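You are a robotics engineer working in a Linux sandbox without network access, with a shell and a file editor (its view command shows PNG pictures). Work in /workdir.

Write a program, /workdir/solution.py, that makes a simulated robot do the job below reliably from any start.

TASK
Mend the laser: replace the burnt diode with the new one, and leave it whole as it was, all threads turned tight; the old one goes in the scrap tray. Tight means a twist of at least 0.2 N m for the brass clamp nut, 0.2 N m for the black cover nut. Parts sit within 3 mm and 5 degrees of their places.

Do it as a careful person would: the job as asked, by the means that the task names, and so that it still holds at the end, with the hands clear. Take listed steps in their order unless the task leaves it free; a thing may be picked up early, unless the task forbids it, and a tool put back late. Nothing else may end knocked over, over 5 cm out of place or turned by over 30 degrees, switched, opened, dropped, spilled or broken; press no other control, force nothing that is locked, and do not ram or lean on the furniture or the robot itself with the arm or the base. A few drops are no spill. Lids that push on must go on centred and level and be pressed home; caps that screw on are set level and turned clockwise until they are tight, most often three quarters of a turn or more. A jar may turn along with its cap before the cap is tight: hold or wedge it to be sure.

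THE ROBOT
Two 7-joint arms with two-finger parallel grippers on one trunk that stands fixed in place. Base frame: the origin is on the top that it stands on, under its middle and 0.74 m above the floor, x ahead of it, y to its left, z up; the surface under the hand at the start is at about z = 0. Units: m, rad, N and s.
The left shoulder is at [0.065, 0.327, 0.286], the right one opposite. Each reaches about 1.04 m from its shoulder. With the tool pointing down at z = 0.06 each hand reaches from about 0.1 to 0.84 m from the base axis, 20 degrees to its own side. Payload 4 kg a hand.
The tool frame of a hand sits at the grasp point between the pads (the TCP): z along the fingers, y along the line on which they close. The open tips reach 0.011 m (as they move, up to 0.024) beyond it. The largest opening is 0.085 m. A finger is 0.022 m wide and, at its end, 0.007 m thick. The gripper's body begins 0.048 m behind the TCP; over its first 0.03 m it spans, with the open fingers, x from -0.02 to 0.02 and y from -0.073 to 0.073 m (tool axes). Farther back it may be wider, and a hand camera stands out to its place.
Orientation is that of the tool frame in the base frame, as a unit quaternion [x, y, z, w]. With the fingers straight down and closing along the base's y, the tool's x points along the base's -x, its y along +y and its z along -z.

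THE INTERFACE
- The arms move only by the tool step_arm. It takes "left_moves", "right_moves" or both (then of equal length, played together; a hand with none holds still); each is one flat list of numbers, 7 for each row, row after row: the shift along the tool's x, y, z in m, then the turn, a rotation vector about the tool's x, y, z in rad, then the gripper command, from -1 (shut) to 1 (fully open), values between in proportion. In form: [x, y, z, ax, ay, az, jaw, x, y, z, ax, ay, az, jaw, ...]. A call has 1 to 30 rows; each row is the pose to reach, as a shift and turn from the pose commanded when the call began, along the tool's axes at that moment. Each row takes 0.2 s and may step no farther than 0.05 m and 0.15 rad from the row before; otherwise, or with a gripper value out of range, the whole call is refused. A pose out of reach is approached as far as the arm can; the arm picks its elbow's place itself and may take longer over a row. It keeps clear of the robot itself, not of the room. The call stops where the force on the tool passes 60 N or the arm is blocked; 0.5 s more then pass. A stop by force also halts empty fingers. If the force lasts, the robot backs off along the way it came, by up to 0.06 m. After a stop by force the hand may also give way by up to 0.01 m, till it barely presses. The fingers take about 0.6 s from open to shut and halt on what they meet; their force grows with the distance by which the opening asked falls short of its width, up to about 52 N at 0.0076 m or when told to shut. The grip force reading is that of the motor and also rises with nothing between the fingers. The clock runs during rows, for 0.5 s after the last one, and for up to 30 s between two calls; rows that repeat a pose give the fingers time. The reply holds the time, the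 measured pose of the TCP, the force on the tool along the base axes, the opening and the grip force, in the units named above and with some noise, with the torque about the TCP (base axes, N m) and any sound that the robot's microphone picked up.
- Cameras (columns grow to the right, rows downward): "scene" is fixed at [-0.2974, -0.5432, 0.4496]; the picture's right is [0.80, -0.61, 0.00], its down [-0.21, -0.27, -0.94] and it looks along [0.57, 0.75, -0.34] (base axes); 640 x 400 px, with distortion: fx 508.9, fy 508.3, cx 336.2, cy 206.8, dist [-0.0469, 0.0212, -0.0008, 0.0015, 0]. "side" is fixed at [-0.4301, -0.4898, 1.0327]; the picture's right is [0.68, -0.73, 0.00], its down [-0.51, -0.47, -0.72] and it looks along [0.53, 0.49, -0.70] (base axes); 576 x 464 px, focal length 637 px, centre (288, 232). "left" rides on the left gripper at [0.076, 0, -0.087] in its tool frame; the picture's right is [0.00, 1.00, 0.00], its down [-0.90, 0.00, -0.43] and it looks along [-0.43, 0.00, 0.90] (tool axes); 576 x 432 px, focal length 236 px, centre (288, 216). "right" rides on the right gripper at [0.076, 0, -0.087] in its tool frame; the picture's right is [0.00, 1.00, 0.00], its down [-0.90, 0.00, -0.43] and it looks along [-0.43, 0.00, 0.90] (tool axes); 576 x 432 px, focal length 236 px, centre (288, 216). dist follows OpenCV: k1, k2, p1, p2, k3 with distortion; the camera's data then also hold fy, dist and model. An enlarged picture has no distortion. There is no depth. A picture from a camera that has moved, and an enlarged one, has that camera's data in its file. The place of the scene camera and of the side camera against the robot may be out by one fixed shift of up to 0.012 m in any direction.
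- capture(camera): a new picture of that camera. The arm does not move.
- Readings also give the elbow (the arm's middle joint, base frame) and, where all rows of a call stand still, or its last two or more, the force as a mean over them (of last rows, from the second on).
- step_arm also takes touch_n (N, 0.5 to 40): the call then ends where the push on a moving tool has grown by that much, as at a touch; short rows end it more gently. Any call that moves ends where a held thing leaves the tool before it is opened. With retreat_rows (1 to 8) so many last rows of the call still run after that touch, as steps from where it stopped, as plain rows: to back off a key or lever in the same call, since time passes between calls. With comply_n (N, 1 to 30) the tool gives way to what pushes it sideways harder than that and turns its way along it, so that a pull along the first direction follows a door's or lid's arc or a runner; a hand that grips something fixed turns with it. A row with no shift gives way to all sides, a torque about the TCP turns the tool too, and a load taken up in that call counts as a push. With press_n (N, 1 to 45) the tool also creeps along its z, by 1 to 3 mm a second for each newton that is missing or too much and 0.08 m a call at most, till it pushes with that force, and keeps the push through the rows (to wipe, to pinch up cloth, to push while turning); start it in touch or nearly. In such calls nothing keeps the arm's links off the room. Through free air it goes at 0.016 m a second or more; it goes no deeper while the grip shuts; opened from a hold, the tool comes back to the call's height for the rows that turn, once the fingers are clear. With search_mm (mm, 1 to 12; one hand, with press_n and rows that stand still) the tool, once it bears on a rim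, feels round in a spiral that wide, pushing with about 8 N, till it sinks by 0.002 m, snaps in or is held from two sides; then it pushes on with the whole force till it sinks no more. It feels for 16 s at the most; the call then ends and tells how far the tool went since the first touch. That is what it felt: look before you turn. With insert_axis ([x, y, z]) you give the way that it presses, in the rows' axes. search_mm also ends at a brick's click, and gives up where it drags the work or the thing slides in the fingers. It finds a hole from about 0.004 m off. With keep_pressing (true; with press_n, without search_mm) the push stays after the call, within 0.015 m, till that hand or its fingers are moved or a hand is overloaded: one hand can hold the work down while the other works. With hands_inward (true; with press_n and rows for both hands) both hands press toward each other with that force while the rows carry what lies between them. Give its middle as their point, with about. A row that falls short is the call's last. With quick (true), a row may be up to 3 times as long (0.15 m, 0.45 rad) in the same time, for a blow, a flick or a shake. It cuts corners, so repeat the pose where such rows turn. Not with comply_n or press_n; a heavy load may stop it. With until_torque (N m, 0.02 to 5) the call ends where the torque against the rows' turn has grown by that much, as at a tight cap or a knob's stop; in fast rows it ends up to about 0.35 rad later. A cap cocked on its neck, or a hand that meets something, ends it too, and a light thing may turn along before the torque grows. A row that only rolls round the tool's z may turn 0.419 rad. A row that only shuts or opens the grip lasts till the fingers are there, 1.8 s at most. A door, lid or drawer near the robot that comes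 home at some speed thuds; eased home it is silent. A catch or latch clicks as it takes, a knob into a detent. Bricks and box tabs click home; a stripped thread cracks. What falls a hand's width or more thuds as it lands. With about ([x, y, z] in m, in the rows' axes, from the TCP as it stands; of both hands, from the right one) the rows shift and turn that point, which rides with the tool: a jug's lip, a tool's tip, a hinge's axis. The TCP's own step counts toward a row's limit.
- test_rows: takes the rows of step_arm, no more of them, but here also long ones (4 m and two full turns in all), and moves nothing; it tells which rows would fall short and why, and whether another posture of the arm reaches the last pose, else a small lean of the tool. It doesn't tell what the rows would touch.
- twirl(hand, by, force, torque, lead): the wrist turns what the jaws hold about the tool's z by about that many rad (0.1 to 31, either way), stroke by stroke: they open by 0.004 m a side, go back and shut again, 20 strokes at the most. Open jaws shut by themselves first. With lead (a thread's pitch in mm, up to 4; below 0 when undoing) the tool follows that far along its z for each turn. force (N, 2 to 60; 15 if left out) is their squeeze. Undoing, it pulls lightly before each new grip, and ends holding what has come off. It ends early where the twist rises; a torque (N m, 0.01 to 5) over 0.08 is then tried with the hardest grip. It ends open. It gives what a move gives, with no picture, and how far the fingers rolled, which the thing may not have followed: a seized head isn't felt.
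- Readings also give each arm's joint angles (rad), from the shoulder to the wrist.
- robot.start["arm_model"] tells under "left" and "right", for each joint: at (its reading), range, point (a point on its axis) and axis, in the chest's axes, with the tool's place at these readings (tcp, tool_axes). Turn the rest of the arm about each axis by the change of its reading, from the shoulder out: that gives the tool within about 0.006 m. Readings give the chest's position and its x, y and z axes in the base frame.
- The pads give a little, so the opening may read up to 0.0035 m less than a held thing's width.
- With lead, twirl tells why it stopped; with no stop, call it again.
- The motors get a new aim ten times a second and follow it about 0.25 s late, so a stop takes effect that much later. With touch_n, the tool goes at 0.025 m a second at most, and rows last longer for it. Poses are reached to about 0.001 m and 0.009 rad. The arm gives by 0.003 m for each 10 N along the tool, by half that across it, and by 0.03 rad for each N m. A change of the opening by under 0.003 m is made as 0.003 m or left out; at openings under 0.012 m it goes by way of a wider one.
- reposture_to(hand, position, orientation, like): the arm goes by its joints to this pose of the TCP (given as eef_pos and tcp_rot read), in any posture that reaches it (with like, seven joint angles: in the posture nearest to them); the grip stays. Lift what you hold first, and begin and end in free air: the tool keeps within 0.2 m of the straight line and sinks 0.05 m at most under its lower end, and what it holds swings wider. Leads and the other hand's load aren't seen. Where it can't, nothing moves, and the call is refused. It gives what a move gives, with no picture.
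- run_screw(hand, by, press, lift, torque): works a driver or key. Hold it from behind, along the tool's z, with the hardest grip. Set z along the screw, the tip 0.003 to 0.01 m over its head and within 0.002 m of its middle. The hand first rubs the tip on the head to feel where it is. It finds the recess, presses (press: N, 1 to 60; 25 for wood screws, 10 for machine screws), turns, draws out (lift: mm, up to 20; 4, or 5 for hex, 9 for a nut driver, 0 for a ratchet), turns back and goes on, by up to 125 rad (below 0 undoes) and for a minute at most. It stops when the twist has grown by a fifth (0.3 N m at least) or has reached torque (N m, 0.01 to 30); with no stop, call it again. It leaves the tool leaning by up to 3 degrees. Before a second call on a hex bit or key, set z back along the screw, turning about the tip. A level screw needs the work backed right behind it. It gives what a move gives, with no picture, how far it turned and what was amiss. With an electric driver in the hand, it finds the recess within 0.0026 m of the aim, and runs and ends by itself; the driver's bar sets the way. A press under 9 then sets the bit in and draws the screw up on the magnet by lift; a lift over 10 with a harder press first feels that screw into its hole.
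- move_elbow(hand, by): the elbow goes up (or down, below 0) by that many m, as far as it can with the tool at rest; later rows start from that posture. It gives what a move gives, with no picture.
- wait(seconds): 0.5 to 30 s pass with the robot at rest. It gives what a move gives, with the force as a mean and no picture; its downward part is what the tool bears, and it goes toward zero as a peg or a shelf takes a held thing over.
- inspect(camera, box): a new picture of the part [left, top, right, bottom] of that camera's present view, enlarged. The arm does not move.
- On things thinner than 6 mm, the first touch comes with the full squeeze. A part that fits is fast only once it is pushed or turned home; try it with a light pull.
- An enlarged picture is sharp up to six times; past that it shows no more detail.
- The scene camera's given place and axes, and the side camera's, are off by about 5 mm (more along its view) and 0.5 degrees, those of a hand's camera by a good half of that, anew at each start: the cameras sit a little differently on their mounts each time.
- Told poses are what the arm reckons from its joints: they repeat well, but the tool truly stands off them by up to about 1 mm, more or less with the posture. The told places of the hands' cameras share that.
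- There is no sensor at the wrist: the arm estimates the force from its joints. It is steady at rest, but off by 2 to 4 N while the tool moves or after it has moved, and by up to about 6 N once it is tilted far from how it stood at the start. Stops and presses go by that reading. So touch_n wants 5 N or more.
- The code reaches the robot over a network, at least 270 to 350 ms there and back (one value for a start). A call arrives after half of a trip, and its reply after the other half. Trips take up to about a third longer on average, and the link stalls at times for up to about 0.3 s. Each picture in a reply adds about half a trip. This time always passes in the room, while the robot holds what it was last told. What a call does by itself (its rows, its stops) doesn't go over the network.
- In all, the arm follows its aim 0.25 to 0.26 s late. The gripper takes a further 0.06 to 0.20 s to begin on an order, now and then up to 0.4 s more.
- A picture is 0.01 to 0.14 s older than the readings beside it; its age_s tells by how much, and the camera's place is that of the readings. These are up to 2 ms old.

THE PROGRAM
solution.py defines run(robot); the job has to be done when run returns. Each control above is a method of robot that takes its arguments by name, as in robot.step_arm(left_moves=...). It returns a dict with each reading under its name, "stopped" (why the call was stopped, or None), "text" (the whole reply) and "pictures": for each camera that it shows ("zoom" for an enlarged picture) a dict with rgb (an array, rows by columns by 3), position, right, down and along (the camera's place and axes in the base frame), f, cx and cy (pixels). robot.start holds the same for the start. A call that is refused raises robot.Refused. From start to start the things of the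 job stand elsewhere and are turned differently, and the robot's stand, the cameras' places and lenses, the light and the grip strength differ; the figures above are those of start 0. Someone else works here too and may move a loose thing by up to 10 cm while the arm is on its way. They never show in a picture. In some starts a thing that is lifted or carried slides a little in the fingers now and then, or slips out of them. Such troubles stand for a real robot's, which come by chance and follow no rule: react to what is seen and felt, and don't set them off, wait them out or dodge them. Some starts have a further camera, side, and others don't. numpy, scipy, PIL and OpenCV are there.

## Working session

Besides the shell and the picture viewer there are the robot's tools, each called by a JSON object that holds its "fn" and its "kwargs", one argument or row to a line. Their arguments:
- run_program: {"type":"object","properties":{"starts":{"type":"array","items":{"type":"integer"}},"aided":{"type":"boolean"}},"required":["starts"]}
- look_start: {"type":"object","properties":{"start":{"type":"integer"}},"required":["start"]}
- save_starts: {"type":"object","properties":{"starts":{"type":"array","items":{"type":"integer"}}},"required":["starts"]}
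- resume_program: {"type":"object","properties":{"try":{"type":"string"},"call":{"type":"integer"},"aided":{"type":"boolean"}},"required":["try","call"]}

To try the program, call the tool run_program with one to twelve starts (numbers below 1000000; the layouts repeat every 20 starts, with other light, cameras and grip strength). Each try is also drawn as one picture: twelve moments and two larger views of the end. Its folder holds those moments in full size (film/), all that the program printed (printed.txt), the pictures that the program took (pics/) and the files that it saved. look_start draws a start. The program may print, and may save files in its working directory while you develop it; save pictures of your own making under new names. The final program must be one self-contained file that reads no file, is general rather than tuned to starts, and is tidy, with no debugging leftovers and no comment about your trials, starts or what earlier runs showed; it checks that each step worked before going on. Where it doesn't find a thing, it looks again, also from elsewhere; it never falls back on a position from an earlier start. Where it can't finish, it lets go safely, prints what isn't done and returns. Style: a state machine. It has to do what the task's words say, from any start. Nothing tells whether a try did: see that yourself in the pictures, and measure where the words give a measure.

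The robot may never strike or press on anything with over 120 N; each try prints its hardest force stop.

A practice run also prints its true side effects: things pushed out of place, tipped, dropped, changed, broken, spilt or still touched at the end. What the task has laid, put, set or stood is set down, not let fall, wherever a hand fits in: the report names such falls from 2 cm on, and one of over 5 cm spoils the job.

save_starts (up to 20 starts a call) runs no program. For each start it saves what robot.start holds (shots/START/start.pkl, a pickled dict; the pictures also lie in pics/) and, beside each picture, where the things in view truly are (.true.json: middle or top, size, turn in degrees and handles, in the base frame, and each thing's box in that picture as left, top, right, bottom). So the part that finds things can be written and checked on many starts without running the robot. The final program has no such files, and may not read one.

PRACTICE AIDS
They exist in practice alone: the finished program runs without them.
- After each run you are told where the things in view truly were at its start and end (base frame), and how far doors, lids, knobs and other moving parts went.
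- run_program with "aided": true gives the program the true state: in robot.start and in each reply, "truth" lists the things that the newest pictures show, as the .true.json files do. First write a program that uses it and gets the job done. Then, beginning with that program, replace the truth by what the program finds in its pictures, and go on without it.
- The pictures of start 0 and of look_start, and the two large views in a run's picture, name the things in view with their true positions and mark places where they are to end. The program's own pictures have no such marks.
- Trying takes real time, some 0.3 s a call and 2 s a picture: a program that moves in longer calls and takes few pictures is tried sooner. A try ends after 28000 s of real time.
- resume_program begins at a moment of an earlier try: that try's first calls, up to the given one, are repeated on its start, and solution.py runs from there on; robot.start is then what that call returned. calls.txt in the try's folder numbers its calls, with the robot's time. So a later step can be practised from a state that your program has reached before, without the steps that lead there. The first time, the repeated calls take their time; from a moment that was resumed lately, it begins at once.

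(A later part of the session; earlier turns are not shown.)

View /workdir/v/inside.jpg

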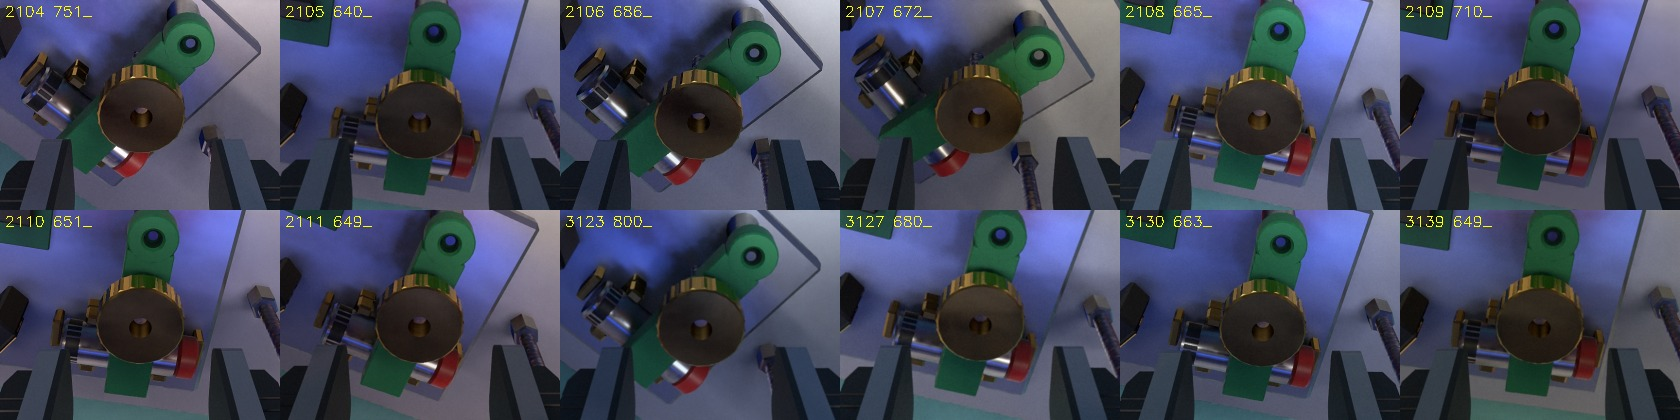

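View /workdir/v/shield.jpg

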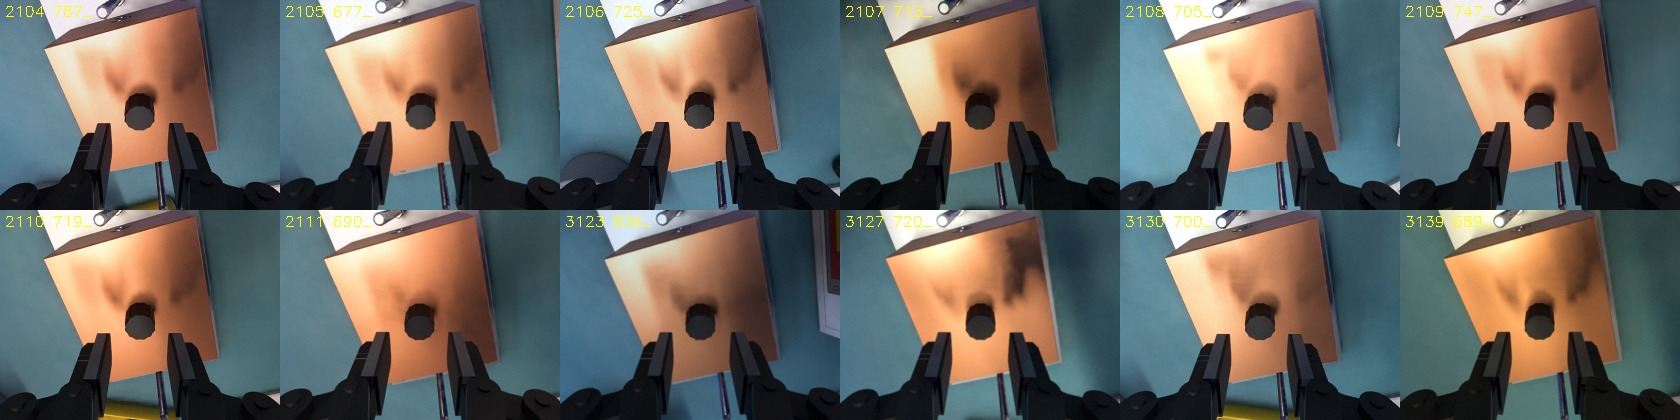

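View /workdir/v/tray.jpg

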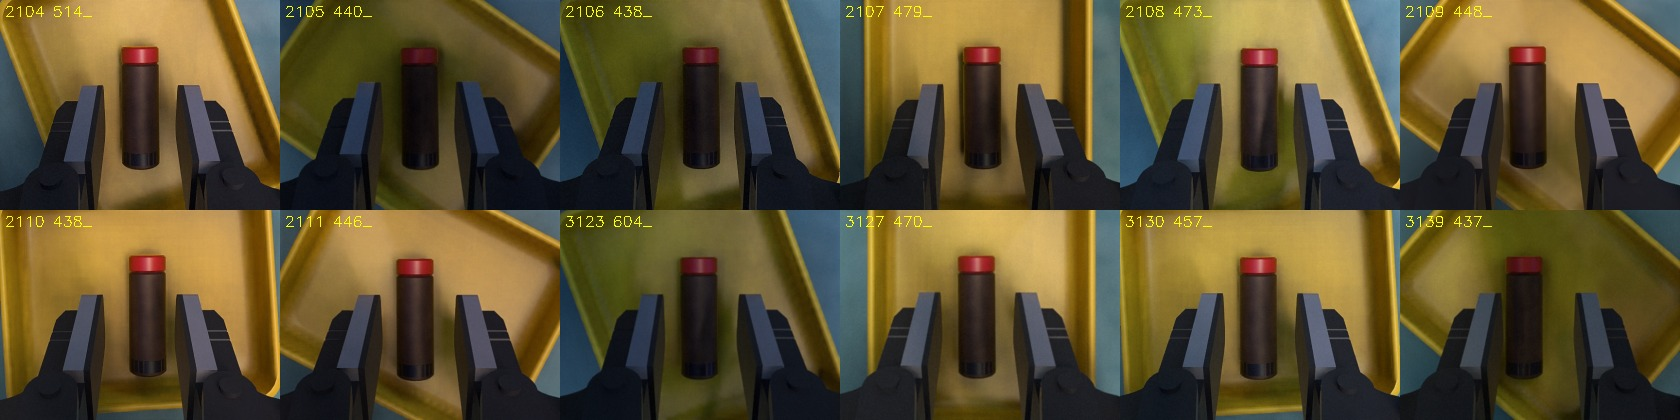

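View /workdir/runs/054_start3130/film.png

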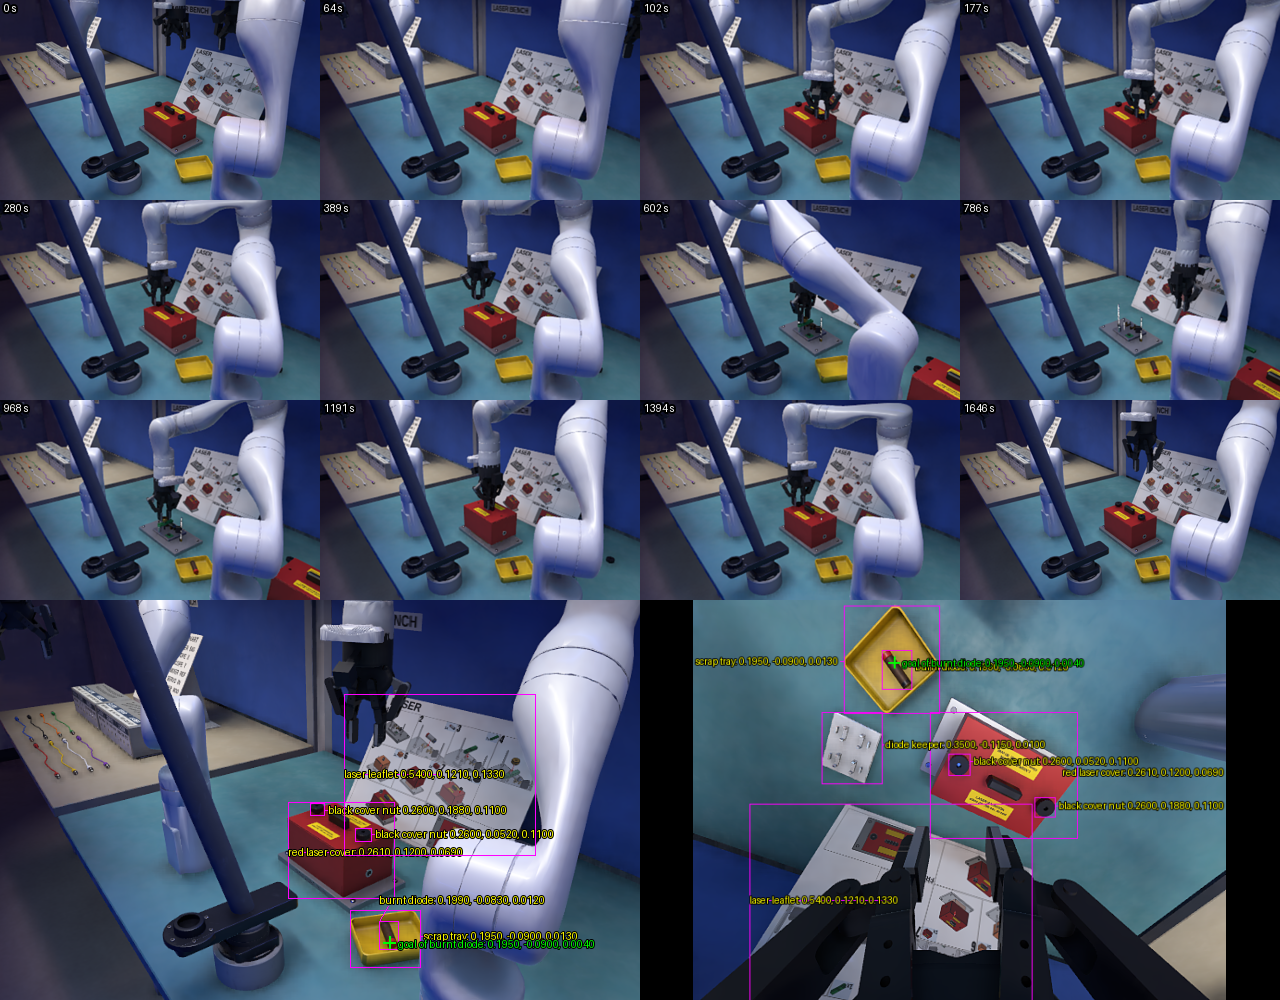

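```bash
cd /workdir && cat runs/054_start3130/printed.txt; ls runs/054_start3130; sed -n 815,835p solution.py; for d in runs/051_* runs/054_*; do echo "$d: $(tail -1 $d/printed.txt)"; done
```

```text
park: the clamp bar cannot be set down here
the laser is mended
calls.txt
film
film.png
pics
printed.txt
solution.py
    pivot = level(*carry(view.tool, (0, 0, 0.019)), yaw_of(view.tool))
    within = inverse(pivot) @ view.tool @ held

    def shape(eye):
        return moved(within, part.edges(carry(inverse(within), eye)))

    firm = (0.0001 + 0.0005 * part.is_tall, 0.0005, 0.004, 0.006, 0.02, 0.02)
    loose = (0.001, 0.0005, 0.005, 0.01, 0.1, 0.04)
    slides = (0, -0.005, 0.005)
    trials = [(0.02 * (z != 0), pose((0, 0, z)), firm) for z in slides]
    trials += [(0.1, pose((x, 0, z), (0, pitch, 0)), loose)
               for x in (0, 0.004, -0.004) for pitch in (0, 0.12, -0.12, 0.27, -0.27) for z in slides]
    found, best = None, 0.4
    for doubt, change, slack in trials:
        frame, share, _ = align(shape, [view], pivot @ change, slack)
        if share - doubt > best:
            found, best = inverse(view.tool) @ frame @ within, share - doubt
        if best > 0.78:
            break
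    return found

runs/051_start2100: the laser is mended
runs/051_start2101: the laser is mended
runs/051_start2102: the laser is mended
runs/051_start2103: the laser is mended
runs/051_start2112: the laser is mended
runs/051_start2113: the laser is mended
runs/051_start2114: the laser is mended
runs/051_start2115: the laser is mended
runs/051_start2116: the laser is mended
runs/051_start2117: the laser is mended
runs/051_start2118: the laser is mended
runs/051_start2119: the laser is mended
runs/054_start2104: the laser is mended
runs/054_start2105: the laser is mended
runs/054_start2106: the laser is mended
runs/054_start2107: the laser is mended
runs/054_start2108: the laser is mended
runs/054_start2109: the laser is mended
runs/054_start2110: the laser is mended
runs/054_start2111: the laser is mended
runs/054_start3123: the laser is mended
runs/054_start3127: the laser is mended
runs/054_start3130: the laser is mended
runs/054_start3139: the laser is mended
```

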